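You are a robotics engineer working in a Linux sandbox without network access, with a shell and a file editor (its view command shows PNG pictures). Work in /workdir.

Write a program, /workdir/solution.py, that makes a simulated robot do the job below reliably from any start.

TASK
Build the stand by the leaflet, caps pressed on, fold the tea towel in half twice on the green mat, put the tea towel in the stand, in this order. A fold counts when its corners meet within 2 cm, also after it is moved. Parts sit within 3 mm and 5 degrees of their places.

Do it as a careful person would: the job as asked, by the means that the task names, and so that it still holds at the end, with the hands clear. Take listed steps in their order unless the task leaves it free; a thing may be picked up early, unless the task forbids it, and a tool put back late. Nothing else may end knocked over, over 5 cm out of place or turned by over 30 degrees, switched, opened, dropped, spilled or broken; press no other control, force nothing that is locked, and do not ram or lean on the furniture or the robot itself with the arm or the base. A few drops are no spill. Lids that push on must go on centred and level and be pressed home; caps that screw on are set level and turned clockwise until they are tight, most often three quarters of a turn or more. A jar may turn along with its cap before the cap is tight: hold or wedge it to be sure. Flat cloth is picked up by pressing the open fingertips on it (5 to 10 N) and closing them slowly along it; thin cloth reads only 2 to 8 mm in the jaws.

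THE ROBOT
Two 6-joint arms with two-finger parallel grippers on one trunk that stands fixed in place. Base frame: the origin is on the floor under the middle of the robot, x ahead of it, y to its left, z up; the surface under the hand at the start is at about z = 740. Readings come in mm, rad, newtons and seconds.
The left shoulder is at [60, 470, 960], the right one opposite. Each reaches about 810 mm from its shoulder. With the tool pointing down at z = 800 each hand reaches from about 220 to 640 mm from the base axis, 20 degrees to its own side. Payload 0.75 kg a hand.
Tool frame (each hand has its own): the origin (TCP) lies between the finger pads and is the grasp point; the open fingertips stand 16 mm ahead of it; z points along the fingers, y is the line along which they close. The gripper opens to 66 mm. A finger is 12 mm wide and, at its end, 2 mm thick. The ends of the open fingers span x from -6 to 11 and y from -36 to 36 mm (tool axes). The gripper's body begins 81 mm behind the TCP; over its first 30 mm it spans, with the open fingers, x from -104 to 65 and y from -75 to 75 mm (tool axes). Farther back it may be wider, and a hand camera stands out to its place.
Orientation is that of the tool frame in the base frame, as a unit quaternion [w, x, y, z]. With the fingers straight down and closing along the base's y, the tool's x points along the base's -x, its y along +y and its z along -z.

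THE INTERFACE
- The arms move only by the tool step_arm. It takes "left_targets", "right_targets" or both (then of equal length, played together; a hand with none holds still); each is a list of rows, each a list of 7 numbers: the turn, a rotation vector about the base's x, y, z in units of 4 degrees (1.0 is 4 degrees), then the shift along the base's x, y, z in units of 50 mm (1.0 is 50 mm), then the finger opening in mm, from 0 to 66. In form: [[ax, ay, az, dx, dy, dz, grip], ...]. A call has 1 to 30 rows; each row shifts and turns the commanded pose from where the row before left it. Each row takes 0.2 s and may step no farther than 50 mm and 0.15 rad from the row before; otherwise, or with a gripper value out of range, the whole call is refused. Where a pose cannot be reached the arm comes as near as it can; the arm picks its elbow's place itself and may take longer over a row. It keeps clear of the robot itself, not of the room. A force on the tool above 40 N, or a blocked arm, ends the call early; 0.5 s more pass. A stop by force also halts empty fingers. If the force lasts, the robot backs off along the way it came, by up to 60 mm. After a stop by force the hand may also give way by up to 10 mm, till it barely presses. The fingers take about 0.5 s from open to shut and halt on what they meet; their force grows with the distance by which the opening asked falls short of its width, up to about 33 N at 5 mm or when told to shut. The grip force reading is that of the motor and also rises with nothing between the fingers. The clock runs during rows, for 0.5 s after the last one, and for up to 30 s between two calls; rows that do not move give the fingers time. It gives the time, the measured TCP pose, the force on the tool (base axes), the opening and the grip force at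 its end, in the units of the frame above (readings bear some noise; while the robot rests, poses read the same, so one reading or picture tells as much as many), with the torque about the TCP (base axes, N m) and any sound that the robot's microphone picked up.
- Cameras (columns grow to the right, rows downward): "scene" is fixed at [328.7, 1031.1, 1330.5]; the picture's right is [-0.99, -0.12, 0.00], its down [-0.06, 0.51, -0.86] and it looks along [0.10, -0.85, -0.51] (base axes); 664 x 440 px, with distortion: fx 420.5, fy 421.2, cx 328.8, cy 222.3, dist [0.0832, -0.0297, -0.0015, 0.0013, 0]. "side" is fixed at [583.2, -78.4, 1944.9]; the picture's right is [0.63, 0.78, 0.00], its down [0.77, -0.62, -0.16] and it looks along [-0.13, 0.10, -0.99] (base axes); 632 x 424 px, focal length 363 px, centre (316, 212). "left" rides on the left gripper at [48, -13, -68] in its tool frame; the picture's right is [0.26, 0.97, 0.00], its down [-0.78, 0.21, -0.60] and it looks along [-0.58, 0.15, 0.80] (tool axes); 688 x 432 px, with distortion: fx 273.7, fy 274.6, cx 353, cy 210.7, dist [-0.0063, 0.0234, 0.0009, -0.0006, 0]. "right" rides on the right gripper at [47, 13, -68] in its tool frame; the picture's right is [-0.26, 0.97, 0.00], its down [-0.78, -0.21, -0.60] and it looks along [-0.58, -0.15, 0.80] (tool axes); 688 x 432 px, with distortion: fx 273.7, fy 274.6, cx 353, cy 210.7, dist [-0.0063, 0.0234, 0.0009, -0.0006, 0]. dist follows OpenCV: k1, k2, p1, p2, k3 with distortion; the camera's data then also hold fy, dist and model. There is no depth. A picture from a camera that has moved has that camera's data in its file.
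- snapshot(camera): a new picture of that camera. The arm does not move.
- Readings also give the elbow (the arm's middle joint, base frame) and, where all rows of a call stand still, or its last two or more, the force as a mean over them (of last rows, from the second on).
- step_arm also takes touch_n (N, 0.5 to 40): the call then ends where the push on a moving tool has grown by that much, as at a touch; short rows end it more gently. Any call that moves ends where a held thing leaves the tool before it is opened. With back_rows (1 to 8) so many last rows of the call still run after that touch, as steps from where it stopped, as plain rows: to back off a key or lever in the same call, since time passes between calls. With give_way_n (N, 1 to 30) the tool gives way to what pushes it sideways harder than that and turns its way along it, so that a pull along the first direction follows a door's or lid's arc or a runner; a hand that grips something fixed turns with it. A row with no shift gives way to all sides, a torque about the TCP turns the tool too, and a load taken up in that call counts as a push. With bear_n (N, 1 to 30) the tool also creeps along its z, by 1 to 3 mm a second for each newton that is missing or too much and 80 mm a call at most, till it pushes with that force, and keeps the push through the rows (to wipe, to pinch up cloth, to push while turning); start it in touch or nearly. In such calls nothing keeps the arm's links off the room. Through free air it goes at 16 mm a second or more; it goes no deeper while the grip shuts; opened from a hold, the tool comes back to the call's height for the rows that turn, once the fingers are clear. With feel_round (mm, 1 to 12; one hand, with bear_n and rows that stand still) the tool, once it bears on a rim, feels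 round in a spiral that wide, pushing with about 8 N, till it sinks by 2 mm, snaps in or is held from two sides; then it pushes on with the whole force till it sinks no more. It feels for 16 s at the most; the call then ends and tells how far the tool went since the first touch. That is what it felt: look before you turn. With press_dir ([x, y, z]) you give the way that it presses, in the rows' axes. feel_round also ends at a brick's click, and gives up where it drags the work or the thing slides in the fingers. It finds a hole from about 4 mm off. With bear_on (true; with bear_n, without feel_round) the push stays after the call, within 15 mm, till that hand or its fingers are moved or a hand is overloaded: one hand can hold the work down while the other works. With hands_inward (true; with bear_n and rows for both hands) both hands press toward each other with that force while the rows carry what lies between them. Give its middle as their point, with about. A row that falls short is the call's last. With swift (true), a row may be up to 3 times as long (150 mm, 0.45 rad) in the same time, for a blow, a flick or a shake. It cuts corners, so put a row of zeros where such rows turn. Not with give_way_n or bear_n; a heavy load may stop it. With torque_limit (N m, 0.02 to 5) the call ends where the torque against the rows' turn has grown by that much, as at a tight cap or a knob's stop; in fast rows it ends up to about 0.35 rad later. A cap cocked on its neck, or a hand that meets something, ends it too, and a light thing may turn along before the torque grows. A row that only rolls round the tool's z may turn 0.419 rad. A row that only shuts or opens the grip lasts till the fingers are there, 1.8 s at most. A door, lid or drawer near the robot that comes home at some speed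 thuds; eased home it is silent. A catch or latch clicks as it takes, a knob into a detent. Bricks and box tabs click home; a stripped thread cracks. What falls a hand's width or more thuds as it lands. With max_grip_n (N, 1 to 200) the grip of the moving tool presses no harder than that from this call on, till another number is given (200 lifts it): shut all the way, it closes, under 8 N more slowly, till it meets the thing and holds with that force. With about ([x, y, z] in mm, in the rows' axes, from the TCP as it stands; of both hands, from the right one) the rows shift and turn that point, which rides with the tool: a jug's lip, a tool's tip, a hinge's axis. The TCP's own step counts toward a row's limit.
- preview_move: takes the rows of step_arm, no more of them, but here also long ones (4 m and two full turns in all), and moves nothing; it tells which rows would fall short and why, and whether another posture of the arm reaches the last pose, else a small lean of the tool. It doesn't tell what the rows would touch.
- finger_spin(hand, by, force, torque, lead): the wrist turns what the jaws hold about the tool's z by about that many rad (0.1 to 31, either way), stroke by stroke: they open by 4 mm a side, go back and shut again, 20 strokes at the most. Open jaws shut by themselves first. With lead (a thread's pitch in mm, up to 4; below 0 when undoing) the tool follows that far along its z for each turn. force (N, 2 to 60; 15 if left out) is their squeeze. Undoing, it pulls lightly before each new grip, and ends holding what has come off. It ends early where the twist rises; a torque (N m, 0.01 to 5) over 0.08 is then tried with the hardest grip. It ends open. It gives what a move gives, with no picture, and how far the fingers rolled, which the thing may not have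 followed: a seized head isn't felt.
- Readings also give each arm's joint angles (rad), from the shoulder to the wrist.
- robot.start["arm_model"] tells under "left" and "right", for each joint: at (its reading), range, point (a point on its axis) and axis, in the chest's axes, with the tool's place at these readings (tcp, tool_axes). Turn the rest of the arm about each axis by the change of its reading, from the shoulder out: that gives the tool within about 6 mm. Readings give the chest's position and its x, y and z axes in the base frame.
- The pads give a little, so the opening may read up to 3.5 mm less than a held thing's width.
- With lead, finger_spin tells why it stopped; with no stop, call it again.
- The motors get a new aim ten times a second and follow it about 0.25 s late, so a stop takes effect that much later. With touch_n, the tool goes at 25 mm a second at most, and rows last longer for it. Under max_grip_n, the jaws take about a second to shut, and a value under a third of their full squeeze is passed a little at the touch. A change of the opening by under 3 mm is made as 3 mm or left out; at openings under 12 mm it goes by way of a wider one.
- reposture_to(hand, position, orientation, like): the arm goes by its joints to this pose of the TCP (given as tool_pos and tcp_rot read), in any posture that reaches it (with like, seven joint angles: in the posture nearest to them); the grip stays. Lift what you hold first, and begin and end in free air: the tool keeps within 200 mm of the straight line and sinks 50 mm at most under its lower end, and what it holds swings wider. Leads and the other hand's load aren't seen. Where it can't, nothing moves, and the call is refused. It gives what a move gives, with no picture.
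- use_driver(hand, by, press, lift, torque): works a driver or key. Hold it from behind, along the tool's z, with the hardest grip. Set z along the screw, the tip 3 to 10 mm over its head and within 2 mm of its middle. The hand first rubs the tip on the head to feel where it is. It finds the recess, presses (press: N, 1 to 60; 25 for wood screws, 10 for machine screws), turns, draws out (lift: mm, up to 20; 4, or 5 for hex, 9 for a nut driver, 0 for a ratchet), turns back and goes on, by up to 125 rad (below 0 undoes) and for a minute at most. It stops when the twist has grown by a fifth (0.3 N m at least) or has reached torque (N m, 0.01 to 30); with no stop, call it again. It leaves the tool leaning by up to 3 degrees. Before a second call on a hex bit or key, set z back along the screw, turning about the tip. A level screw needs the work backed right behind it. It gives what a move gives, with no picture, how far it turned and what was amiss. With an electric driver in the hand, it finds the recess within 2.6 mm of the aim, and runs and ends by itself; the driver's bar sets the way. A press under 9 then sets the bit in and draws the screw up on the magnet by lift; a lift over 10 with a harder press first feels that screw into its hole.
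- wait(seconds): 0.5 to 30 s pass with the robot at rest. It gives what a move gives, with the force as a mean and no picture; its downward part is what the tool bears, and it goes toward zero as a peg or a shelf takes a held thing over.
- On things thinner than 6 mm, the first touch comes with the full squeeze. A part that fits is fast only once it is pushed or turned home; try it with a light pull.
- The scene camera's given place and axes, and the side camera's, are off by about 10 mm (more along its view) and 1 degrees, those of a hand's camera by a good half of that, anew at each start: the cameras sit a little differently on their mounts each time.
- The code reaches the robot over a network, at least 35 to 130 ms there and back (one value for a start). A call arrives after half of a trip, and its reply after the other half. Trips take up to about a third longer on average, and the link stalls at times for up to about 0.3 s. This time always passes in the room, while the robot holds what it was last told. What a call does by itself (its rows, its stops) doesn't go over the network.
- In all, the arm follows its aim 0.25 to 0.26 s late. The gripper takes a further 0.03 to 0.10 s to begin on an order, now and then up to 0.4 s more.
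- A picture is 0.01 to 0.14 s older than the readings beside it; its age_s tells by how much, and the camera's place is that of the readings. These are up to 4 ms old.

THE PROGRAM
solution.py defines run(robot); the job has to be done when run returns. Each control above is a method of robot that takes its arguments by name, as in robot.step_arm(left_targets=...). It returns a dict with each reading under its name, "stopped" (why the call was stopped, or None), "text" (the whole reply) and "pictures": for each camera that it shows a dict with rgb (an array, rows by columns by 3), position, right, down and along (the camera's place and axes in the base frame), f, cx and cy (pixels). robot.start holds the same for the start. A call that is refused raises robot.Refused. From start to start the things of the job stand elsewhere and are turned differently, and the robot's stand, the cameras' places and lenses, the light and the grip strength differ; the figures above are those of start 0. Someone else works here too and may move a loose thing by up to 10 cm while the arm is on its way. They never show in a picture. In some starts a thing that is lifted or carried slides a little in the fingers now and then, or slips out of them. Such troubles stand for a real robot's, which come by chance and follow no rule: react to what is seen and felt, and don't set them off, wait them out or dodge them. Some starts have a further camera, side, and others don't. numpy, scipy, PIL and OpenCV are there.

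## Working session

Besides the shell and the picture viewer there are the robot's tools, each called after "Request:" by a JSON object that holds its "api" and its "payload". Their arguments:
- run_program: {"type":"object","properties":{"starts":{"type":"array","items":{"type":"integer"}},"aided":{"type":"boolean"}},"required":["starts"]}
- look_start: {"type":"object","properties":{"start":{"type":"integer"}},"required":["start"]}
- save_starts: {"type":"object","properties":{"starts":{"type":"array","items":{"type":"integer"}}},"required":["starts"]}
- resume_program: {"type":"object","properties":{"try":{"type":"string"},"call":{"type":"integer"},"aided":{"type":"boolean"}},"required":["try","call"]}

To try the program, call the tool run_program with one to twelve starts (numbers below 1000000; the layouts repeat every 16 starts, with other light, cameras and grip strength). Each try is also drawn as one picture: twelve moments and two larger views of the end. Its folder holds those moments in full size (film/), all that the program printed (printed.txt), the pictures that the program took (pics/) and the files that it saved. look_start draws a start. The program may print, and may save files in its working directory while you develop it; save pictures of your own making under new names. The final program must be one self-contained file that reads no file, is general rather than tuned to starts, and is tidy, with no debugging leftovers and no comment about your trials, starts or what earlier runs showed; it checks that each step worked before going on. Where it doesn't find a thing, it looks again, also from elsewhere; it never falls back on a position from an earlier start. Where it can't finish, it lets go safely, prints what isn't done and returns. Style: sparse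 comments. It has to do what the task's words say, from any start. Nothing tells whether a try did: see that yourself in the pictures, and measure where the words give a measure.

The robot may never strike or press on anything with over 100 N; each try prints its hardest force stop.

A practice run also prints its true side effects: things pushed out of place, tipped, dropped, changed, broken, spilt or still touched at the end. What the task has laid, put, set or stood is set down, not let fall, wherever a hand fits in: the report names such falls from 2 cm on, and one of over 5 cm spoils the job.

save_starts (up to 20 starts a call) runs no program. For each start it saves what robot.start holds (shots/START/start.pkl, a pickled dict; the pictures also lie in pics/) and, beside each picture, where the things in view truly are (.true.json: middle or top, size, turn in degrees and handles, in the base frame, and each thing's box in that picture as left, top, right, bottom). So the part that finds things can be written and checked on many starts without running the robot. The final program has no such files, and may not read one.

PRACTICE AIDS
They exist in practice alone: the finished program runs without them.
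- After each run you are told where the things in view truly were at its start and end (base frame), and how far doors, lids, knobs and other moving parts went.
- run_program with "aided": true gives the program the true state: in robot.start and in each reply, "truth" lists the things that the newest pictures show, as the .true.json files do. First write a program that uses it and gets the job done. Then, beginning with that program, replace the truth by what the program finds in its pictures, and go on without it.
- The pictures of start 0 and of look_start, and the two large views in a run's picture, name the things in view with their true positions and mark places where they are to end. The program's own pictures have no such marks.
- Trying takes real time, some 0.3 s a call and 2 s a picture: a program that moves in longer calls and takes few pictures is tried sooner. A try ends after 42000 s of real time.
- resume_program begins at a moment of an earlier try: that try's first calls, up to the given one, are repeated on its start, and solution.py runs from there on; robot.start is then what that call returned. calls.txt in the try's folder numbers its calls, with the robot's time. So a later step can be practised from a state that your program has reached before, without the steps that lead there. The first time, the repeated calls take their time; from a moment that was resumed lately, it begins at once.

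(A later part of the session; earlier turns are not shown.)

View /workdir/view/a.png

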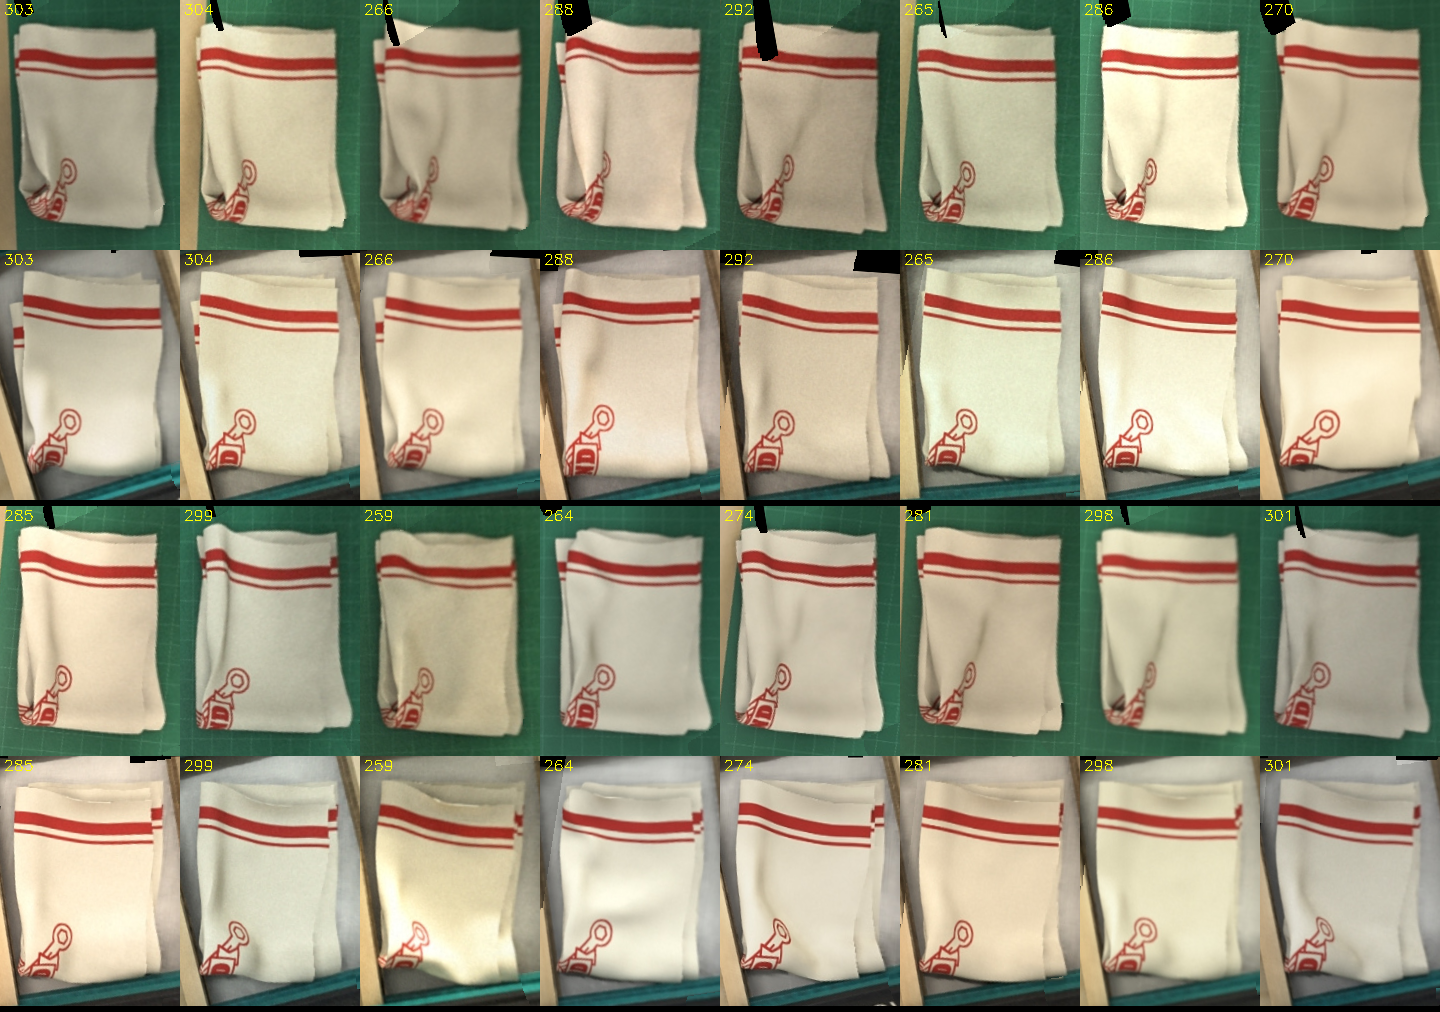

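```bash
cd /workdir && cat > dev/e67.py <<'E'
FROM = (149, 'matching the corners')
V = eval(open('/workdir/dev/variant.txt').read())
class Trial(Job):
    def take_closed_corner(self, arm, bite):
        return super().take_closed_corner(arm, bite + V.get('bite', 0))
def run(robot):
    try:
        run, tag = V.get('run', FROM[0]), FROM[1]
        say('VARIANT', V)
        call = [int(l.split(' t ')[0].split()[-1]) for l in open(f'/workdir/runs/{run:03d}_start{start_number()}/log.txt') if l.startswith('CHECKPOINT ' + tag)][0]
        job = restored(Trial, robot, run, call)
        for arm in job.arms: job.aim_at(arm, arm.aim)
        say('OPEN left [0 0]', float(deg(bearing(job.folded[:, 0])))); peek(job, 'jogged')
        for _ in range(12): say('')
        job.work([('stow', job.stow), ('find', job.find_stowed)])
    except Exception:
        say(traceback.format_exc())
E
echo "dict(bite=9)" > dev/variant.txt; python3 dev/build.py dev/devtools.py dev/e67.py
```

```text
(no output)
```

Request:
{"api": "resume_program", "payload": {"try": "149_start303", "call": 986, "aided": true}}

```text
start 303: the program ran to its end; ended at 1788 s after 49 calls; force stops 0; side effects: none; picture: runs/151_start303/film.png
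truly, at the start (base frame, mm): stand middle [499.0, -368.0, 779.0], turned -113.0 degrees; long slat middle [344.0, 441.0, 754.0], turned -88.0 degrees; long slat middle [387.0, 443.0, 754.0], turned -88.0 degrees; long slat middle [429.0, 444.0, 754.0], turned -88.0 degrees; long slat middle [472.0, 445.0, 754.0], turned -88.0 degrees; short slat middle [514.0, 486.0, 754.0], turned -88.0 degrees; short slat middle [557.0, 487.0, 754.0], turned -88.0 degrees; short slat middle [604.0, 345.0, 754.0], turned -86.0 degrees; short slat middle [642.0, 490.0, 754.0], turned -88.0 degrees; price board middle [499.0, -368.0, 778.0], turned -113.0 degrees; dowel cap middle [540.0, 296.0, 758.0], turned -163.0 degrees; dowel cap middle [734.0, 379.0, 749.0], turned -129.0 degrees; tea towel middle [481.0, -11.0, 741.0], its own corners [[366.0, 214.0, 741.0], [316.0, -185.0, 741.0], [590.0, -229.0, 741.0], [640.0, 169.0, 741.0]], 100% lying open; green mat top [485.0, 30.0, 740.0], turned -90.0 degrees; stand top [499.0, -368.0, 752.0], turned -113.0 degrees; slat board middle [494.0, 446.0, 744.0], turned -88.0 degrees
truly, at the end (base frame, mm): stand middle [497.0, -371.0, 779.0], turned -113.0 degrees; long slat middle [459.0, -463.0, 757.0], turned 157.0 degrees; long slat middle [537.0, -279.0, 757.0], turned 157.0 degrees; long slat middle [460.0, -463.0, 779.0], turned 157.0 degrees; long slat middle [537.0, -279.0, 779.0], turned 157.0 degrees; short slat middle [617.0, -422.0, 768.0], turned -113.0 degrees; short slat middle [377.0, -320.0, 768.0], turned -113.0 degrees; short slat middle [618.0, -421.0, 790.0], turned -113.0 degrees; short slat middle [378.0, -320.0, 790.0], turned -113.0 degrees; price board middle [616.0, -422.0, 822.0], turned -113.0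 degrees; dowel cap middle [339.0, -413.0, 806.0], turned 124.0 degrees; dowel cap middle [416.0, -229.0, 806.0], turned 167.0 degrees; tea towel middle [508.0, -386.0, 763.0], its own corners [[452.0, -283.0, 753.0], [474.0, -284.0, 761.0], [469.0, -281.0, 757.0], [464.0, -296.0, 755.0]], 24% lying open; green mat top [485.0, 30.0, 740.0], turned -90.0 degrees; stand top [497.0, -371.0, 752.0], turned -113.0 degrees; slat board middle [494.0, 446.0, 744.0], turned -88.0 degrees
```

```bash
cd /workdir/dev; python3 t138.py 151; echo "dict(bite=15)" > variant.txt
```

```text
303 |s  -0   4   2 e  -2  -0  -6 z10 w12:41 |s  -1   4   3 e  -3  -0  -9 z 9 w13:41 |s  -5  10  10 e -17 -14 -20 z 8 w23:41
CLOSED [ 535.2  -205.71  741.  ] 38.0 0.6 moved [0.21 5.52]
SCOOP3 [ 2.3  -3.   -2.3  13.6  -0.14 -0.94 -0.38]
INSIDE [19.65 -7.98] 60.0 82.91 0.71 [-71.  74. 128.  49. -88. -65. 110. -90.]
```

Request:
{"api": "resume_program", "payload": {"try": "149_start303", "call": 986, "aided": true}}

```text
start 303: the program ran to its end; ended at 1787 s after 48 calls; force stops 0; side effects: none; picture: runs/152_start303/film.png
truly, at the start (base frame, mm): stand middle [499.0, -368.0, 779.0], turned -113.0 degrees; long slat middle [344.0, 441.0, 754.0], turned -88.0 degrees; long slat middle [387.0, 443.0, 754.0], turned -88.0 degrees; long slat middle [429.0, 444.0, 754.0], turned -88.0 degrees; long slat middle [472.0, 445.0, 754.0], turned -88.0 degrees; short slat middle [514.0, 486.0, 754.0], turned -88.0 degrees; short slat middle [557.0, 487.0, 754.0], turned -88.0 degrees; short slat middle [604.0, 345.0, 754.0], turned -86.0 degrees; short slat middle [642.0, 490.0, 754.0], turned -88.0 degrees; price board middle [499.0, -368.0, 778.0], turned -113.0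 degrees; dowel cap middle [540.0, 296.0, 758.0], turned -163.0 degrees; dowel cap middle [734.0, 379.0, 749.0], turned -129.0 degrees; tea towel middle [481.0, -11.0, 741.0], its own corners [[366.0, 214.0, 741.0], [316.0, -185.0, 741.0], [590.0, -229.0, 741.0], [640.0, 169.0, 741.0]], 100% lying open; green mat top [485.0, 30.0, 740.0], turned -90.0 degrees; stand top [499.0, -368.0, 752.0], turned -113.0 degrees; slat board middle [494.0, 446.0, 744.0], turned -88.0 degrees
truly, at the end (base frame, mm): stand middle [497.0, -371.0, 779.0], turned -113.0 degrees; long slat middle [459.0, -462.0, 757.0], turned 157.0 degrees; long slat middle [537.0, -278.0, 757.0], turned 157.0 degrees; long slat middle [457.0, -463.0, 779.0], turned 157.0 degrees; long slat middle [537.0, -279.0, 779.0], turned 157.0 degrees; short slat middle [616.0, -422.0, 768.0], turned -113.0 degrees; short slat middle [377.0, -319.0, 768.0], turned -113.0 degrees; short slat middle [617.0, -421.0, 790.0], turned -113.0 degrees; short slat middle [377.0, -319.0, 790.0], turned -113.0 degrees; price board middle [616.0, -422.0, 822.0], turned -113.0 degrees; dowel cap middle [338.0, -412.0, 806.0], turned 123.0 degrees; dowel cap middle [417.0, -228.0, 806.0], turned 166.0 degrees; tea towel middle [508.0, -401.0, 763.0], its own corners [[449.0, -303.0, 753.0], [477.0, -292.0, 758.0], [470.0, -288.0, 753.0], [462.0, -316.0, 755.0]], 25% lying open; green mat top [485.0, 30.0, 740.0], turned -90.0 degrees; stand top [497.0, -371.0, 752.0], turned -113.0 degrees; slat board middle [494.0, 446.0, 744.0], turned -88.0 degrees
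```

```bash
cd /workdir/dev; python3 t138.py 152; python3 t139.py 303 151 152
```

```text
303 |s  -0   4   2 e  -2  -0  -6 z10 w12:41 |s  -1   4   4 e  -3  -0  -8 z10 w13:41 |s  -4  24  25 e -18  -9 -17 z 5 w30:41
CLOSED [ 537.76 -207.47  741.  ] 39.5 0.61 moved [1.3  2.61]
SCOOP3 [ 4.    2.9   0.8  16.4  -0.24  0.56  1.24]
INSIDE [ 17.63 -18.61] 56.0 78.9 0.75 [ -67.   69.  129.   31.  -94.  -68.  102. -107.]
```

View /workdir/view/a.png

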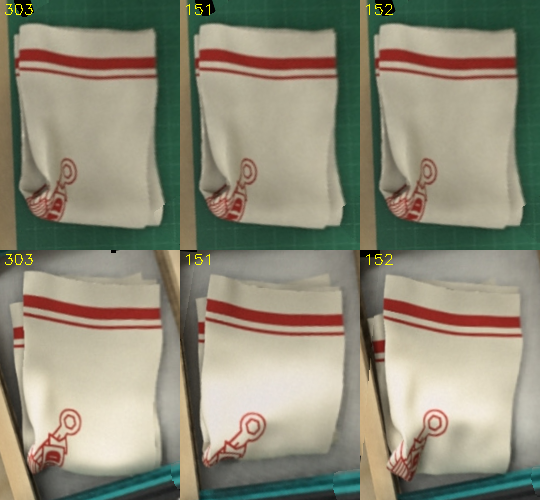

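```bash
cd /workdir; python3 - <<'E'
exec(open('dev/ed.py').read())
sub('src/h_towel.py',
("""        corner = corner @ frame(axes=rz(np.pi / 4))
        pose, push""","""        corner = corner @ BITE
        pose, push"""),
("turn = wrap(ahead - np.pi / 4 - first)","turn = wrap(ahead - np.pi / 2 + bearing(BITE[:, 0]) - first)"),
("HALF_WIDTH = 68.0\n","HALF_WIDTH = 68.0\nBITE = frame(axes=rz(np.pi / 4))\n"))
sub('dev/e67.py',("class Trial","""if 'at' in V:
    a = rad(V['angle']); BITE = frame(np.r_[V['at'], 0] + 21 * toward(a), rz(a))
    STOW = [(x + s * (V['at'][1] + 15), y - s * (V['at'][0] + 15), z, s) for x, y, z, s in STOW]
class Trial"""))
E
echo "dict(at=(-26,-13),angle=70)" > dev/variant.txt; python3 dev/build.py dev/devtools.py dev/e67.py
```

```text
(no output)
```

Request:
{"api": "resume_program", "payload": {"try": "149_start303", "call": 986, "aided": true}}

```text
start 303: the program ran to its end; ended at 1783 s after 46 calls; force stops 0; side effects: none; picture: runs/153_start303/film.png
truly, at the start (base frame, mm): stand middle [499.0, -368.0, 779.0], turned -113.0 degrees; long slat middle [344.0, 441.0, 754.0], turned -88.0 degrees; long slat middle [387.0, 443.0, 754.0], turned -88.0 degrees; long slat middle [429.0, 444.0, 754.0], turned -88.0 degrees; long slat middle [472.0, 445.0, 754.0], turned -88.0 degrees; short slat middle [514.0, 486.0, 754.0], turned -88.0 degrees; short slat middle [557.0, 487.0, 754.0], turned -88.0 degrees; short slat middle [604.0, 345.0, 754.0], turned -86.0 degrees; short slat middle [642.0, 490.0, 754.0], turned -88.0 degrees; price board middle [499.0, -368.0, 778.0], turned -113.0 degrees; dowel cap middle [540.0, 296.0, 758.0], turned -163.0 degrees; dowel cap middle [734.0, 379.0,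 749.0], turned -129.0 degrees; tea towel middle [481.0, -11.0, 741.0], its own corners [[366.0, 214.0, 741.0], [316.0, -185.0, 741.0], [590.0, -229.0, 741.0], [640.0, 169.0, 741.0]], 100% lying open; green mat top [485.0, 30.0, 740.0], turned -90.0 degrees; stand top [499.0, -368.0, 752.0], turned -113.0 degrees; slat board middle [494.0, 446.0, 744.0], turned -88.0 degrees
truly, at the end (base frame, mm): stand middle [497.0, -370.0, 779.0], turned -113.0 degrees; long slat middle [458.0, -462.0, 757.0], turned 157.0 degrees; long slat middle [537.0, -278.0, 757.0], turned 157.0 degrees; long slat middle [459.0, -462.0, 779.0], turned 157.0 degrees; long slat middle [537.0, -278.0, 779.0], turned 157.0 degrees; short slat middle [616.0, -422.0, 768.0], turned -113.0 degrees; short slat middle [377.0, -319.0, 768.0], turned -113.0 degrees; short slat middle [617.0, -421.0, 790.0], turned -113.0 degrees; short slat middle [377.0, -319.0, 790.0], turned -113.0 degrees; price board middle [616.0, -422.0, 822.0], turned -113.0 degrees; dowel cap middle [338.0, -411.0, 806.0], turned 123.0 degrees; dowel cap middle [417.0, -227.0, 806.0], turned 166.0 degrees; tea towel middle [510.0, -373.0, 760.0], its own corners [[507.0, -276.0, 784.0], [518.0, -280.0, 788.0], [509.0, -277.0, 794.0], [507.0, -278.0, 784.0]], 26% lying open; green mat top [485.0, 30.0, 740.0], turned -90.0 degrees; stand top [497.0, -370.0, 752.0], turned -113.0 degrees; slat board middle [494.0, 446.0, 744.0], turned -88.0 degrees
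```

```bash
cd /workdir/dev; python3 t138.py 153; echo "dict(at=(-24,-15),angle=92)" > variant.txt
```

```text
303 |s  -0   4   2 e  -2  -0  -6 z10 w12:41 |s  -0   4   3 e  -4  -0  -9 z10 w14:41 |s  -1   1   6 e  -2  -2 -10 z 4 w12:41
CLOSED [ 537.13 -206.7   741.  ] 39.5 0.6 moved [1.22 3.61]
SCOOP3 [ 1.8   1.4  -0.1  14.8   2.47 -2.7   1.32]
INSIDE [14.98  3.07] 34.0 56.9 0.82 [ -31.  116.  137.    7. -107.   -1.   61. -110.]
```

Request:
{"api": "resume_program", "payload": {"try": "149_start303", "call": 986, "aided": true}}

```text
start 303: the program ran to its end; ended at 1788 s after 46 calls; force stops 0; side effects: none; picture: runs/154_start303/film.png
truly, at the start (base frame, mm): stand middle [499.0, -368.0, 779.0], turned -113.0 degrees; long slat middle [344.0, 441.0, 754.0], turned -88.0 degrees; long slat middle [387.0, 443.0, 754.0], turned -88.0 degrees; long slat middle [429.0, 444.0, 754.0], turned -88.0 degrees; long slat middle [472.0, 445.0, 754.0], turned -88.0 degrees; short slat middle [514.0, 486.0, 754.0], turned -88.0 degrees; short slat middle [557.0, 487.0, 754.0], turned -88.0 degrees; short slat middle [604.0, 345.0, 754.0], turned -86.0 degrees; short slat middle [642.0, 490.0, 754.0], turned -88.0 degrees; price board middle [499.0, -368.0, 778.0], turned -113.0 degrees; dowel cap middle [540.0, 296.0, 758.0], turned -163.0 degrees; dowel cap middle [734.0, 379.0, 749.0], turned -129.0 degrees; tea towel middle [481.0, -11.0, 741.0], its own corners [[366.0, 214.0, 741.0], [316.0, -185.0, 741.0], [590.0, -229.0, 741.0], [640.0, 169.0, 741.0]], 100% lying open; green mat top [485.0, 30.0, 740.0], turned -90.0 degrees; stand top [499.0, -368.0, 752.0], turned -113.0 degrees; slat board middle [494.0, 446.0, 744.0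], turned -88.0 degrees
truly, at the end (base frame, mm): stand middle [497.0, -370.0, 779.0], turned -113.0 degrees; long slat middle [458.0, -462.0, 757.0], turned 157.0 degrees; long slat middle [537.0, -278.0, 757.0], turned 157.0 degrees; long slat middle [459.0, -462.0, 779.0], turned 157.0 degrees; long slat middle [537.0, -278.0, 779.0], turned 157.0 degrees; short slat middle [616.0, -422.0, 768.0], turned -113.0 degrees; short slat middle [377.0, -319.0, 768.0], turned -113.0 degrees; short slat middle [617.0, -421.0, 790.0], turned -113.0 degrees; short slat middle [377.0, -319.0, 790.0], turned -113.0 degrees; price board middle [616.0, -422.0, 822.0], turned -113.0 degrees; dowel cap middle [338.0, -411.0, 806.0], turned 123.0 degrees; dowel cap middle [417.0, -227.0, 806.0], turned 166.0 degrees; tea towel middle [503.0, -391.0, 760.0], its own corners [[460.0, -271.0, 753.0], [468.0, -293.0, 764.0], [461.0, -287.0, 761.0], [462.0, -288.0, 755.0]], 26% lying open; green mat top [485.0, 30.0, 740.0], turned -90.0 degrees; stand top [497.0, -370.0, 752.0], turned -113.0 degrees; slat board middle [494.0, 446.0, 744.0], turned -88.0 degrees
```

```bash
cd /workdir/dev; python3 t138.py 154; python3 t139.py 303 153 154
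```

```text
303 |s  -0   4   2 e  -2  -0  -6 z10 w12:41 |s  -0   3   3 e  -4  -1  -9 z10 w14:41 |s -10 -10  -8 e -14 -13 -22 z11 w26:41
CLOSED [ 539.74 -206.68  741.  ] 41.0 0.6 moved [3.32 1.86]
SCOOP3 [ 7.4   2.2   2.3  16.2   0.07  0.56  2.44]
INSIDE [ 13.7  -17.01] 56.0 78.9 0.8 [ -71.   71.  125.   32.  -98.  -66.   98. -105.]
```

View /workdir/view/a.png

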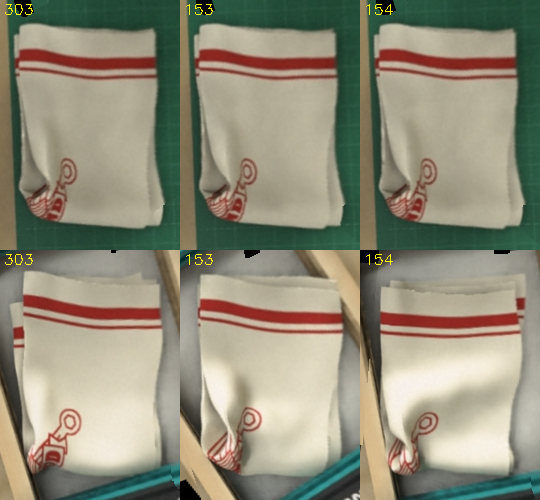

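```bash
cd /workdir && python3 - <<'E'
exec(open('dev/ed.py').read())
sub('dev/e67.py',("STOW = [(x + s * (V['at'][1] + 15), y - s * (V['at'][0] + 15), z, s) for x, y, z, s in STOW]","STOW = [(x + s * V['path'][0], y + s * V['path'][1], z, s * V.get('more', 1)) for x, y, z, s in STOW]"),
("('find', job.find_stowed)])","('again', job.match_again)]); peek(job, 'final')"))
sub('dev/t138.py',("jogged,steered,stowed","jogged,stowed,tidy,final"))
E
echo "dict(at=(-24,-14),angle=68,path=(2,2),more=1.1)" > dev/variant.txt; python3 dev/build.py dev/devtools.py dev/e67.py
```

```text
(no output)
```

Request:
{"api": "resume_program", "payload": {"try": "149_start303", "call": 986, "aided": true}}

```text
start 303: the program ran to its end; ended at 1842 s after 88 calls; force stops 0; side effects: none; picture: runs/155_start303/film.png
truly, at the start (base frame, mm): stand middle [499.0, -368.0, 779.0], turned -113.0 degrees; long slat middle [344.0, 441.0, 754.0], turned -88.0 degrees; long slat middle [387.0, 443.0, 754.0], turned -88.0 degrees; long slat middle [429.0, 444.0, 754.0], turned -88.0 degrees; long slat middle [472.0, 445.0, 754.0], turned -88.0 degrees; short slat middle [514.0, 486.0, 754.0], turned -88.0 degrees; short slat middle [557.0, 487.0, 754.0], turned -88.0 degrees; short slat middle [604.0, 345.0, 754.0], turned -86.0 degrees; short slat middle [642.0, 490.0, 754.0], turned -88.0 degrees; price board middle [499.0, -368.0, 778.0], turned -113.0 degrees; dowel cap middle [540.0, 296.0, 758.0], turned -163.0 degrees; dowel cap middle [734.0, 379.0, 749.0], turned -129.0 degrees; tea towel middle [481.0, -11.0, 741.0], its own corners [[366.0, 214.0, 741.0], [316.0, -185.0, 741.0], [590.0, -229.0, 741.0], [640.0, 169.0, 741.0]], 100% lying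 open; green mat top [485.0, 30.0, 740.0], turned -90.0 degrees; stand top [499.0, -368.0, 752.0], turned -113.0 degrees; slat board middle [494.0, 446.0, 744.0], turned -88.0 degrees
truly, at the end (base frame, mm): stand middle [494.0, -371.0, 779.0], turned -113.0 degrees; long slat middle [455.0, -462.0, 757.0], turned 157.0 degrees; long slat middle [535.0, -278.0, 757.0], turned 157.0 degrees; long slat middle [455.0, -463.0, 779.0], turned 157.0 degrees; long slat middle [534.0, -279.0, 779.0], turned 157.0 degrees; short slat middle [613.0, -423.0, 768.0], turned -113.0 degrees; short slat middle [374.0, -318.0, 768.0], turned -113.0 degrees; short slat middle [614.0, -422.0, 790.0], turned -113.0 degrees; short slat middle [374.0, -318.0, 790.0], turned -113.0 degrees; price board middle [613.0, -422.0, 822.0], turned -114.0 degrees; dowel cap middle [335.0, -411.0, 806.0], turned 123.0 degrees; dowel cap middle [414.0, -227.0, 806.0], turned 166.0 degrees; tea towel middle [490.0, -380.0, 759.0], its own corners [[432.0, -283.0, 753.0], [436.0, -282.0, 765.0], [431.0, -286.0, 757.0], [435.0, -287.0, 755.0]], 25% lying open; green mat top [485.0, 30.0, 740.0], turned -90.0 degrees; stand top [494.0, -371.0, 752.0], turned -113.0 degrees; slat board middle [494.0, 446.0, 744.0], turned -88.0 degrees
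```

```bash
cd /workdir/dev; python3 t138.py 155; python3 t139.py 303 153 154 155
```

```text
303 |s  -0   4   2 e  -2  -0  -6 z10 w12:41 |s  -4  -1   2 e  -8  -4 -15 z10 w18:41 |s  -5  -2   1 e  -8  -4 -16 z11 w20:41 |s  -2  -3   3 e  -4  -0  -3 z12 w13:41
CLOSED [ 537.13 -206.7   741.  ] 39.5 0.59 moved [1.22 3.61]
SCOOP3 [ 2.5   1.3  -0.9  12.6   4.96 -5.04  1.24]
INSIDE [ 18.06 -11.92] 46.0 68.9 0.7 [ -50.   89.  137.   17. -100.  -41.   86. -113.]
INSIDE [ 15.29 -13.08] 66.0 88.91 0.79 [-83.  59. 117.  55. -86. -81. 114. -85.]
```

View /workdir/view/a.png

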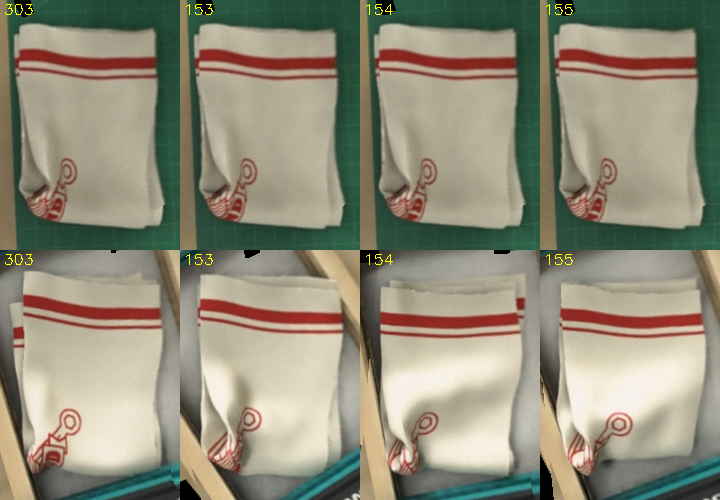

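```bash
cd /workdir && python3 - <<'E'
exec(open('dev/ed.py').read())
sub('src/h_towel.py',
("BITE = frame(axes=rz(np.pi / 4))\n","BITE = frame([-23, -13, 0], rz(rad(65)))\n"),
("def take_closed_corner(self, arm, bite):","def take_closed_corner(self, arm, deeper):"),
("apply(corner, [-bite, 0, 0])","apply(corner, [-deeper, 0, 0])"),
("self.take_closed_corner(arm, bite) for bite in (21, 25, 18, 29)","self.take_closed_corner(arm, deeper) for deeper in (0, 4, -3, 8)"),
("(-6, -52, 72, 0.55), (30, -76, 58, 0.85), (62, -76, 44, 1), (82, -70, 34, 1)","(-8, -52, 72, 0.6), (28, -75, 58, 0.95), (62, -75, 44, 1.1), (82, -68, 34, 1.1)"))
E
python3 dev/build.py dev/devtools.py dev/e64.py
```

```text
(no output)
```

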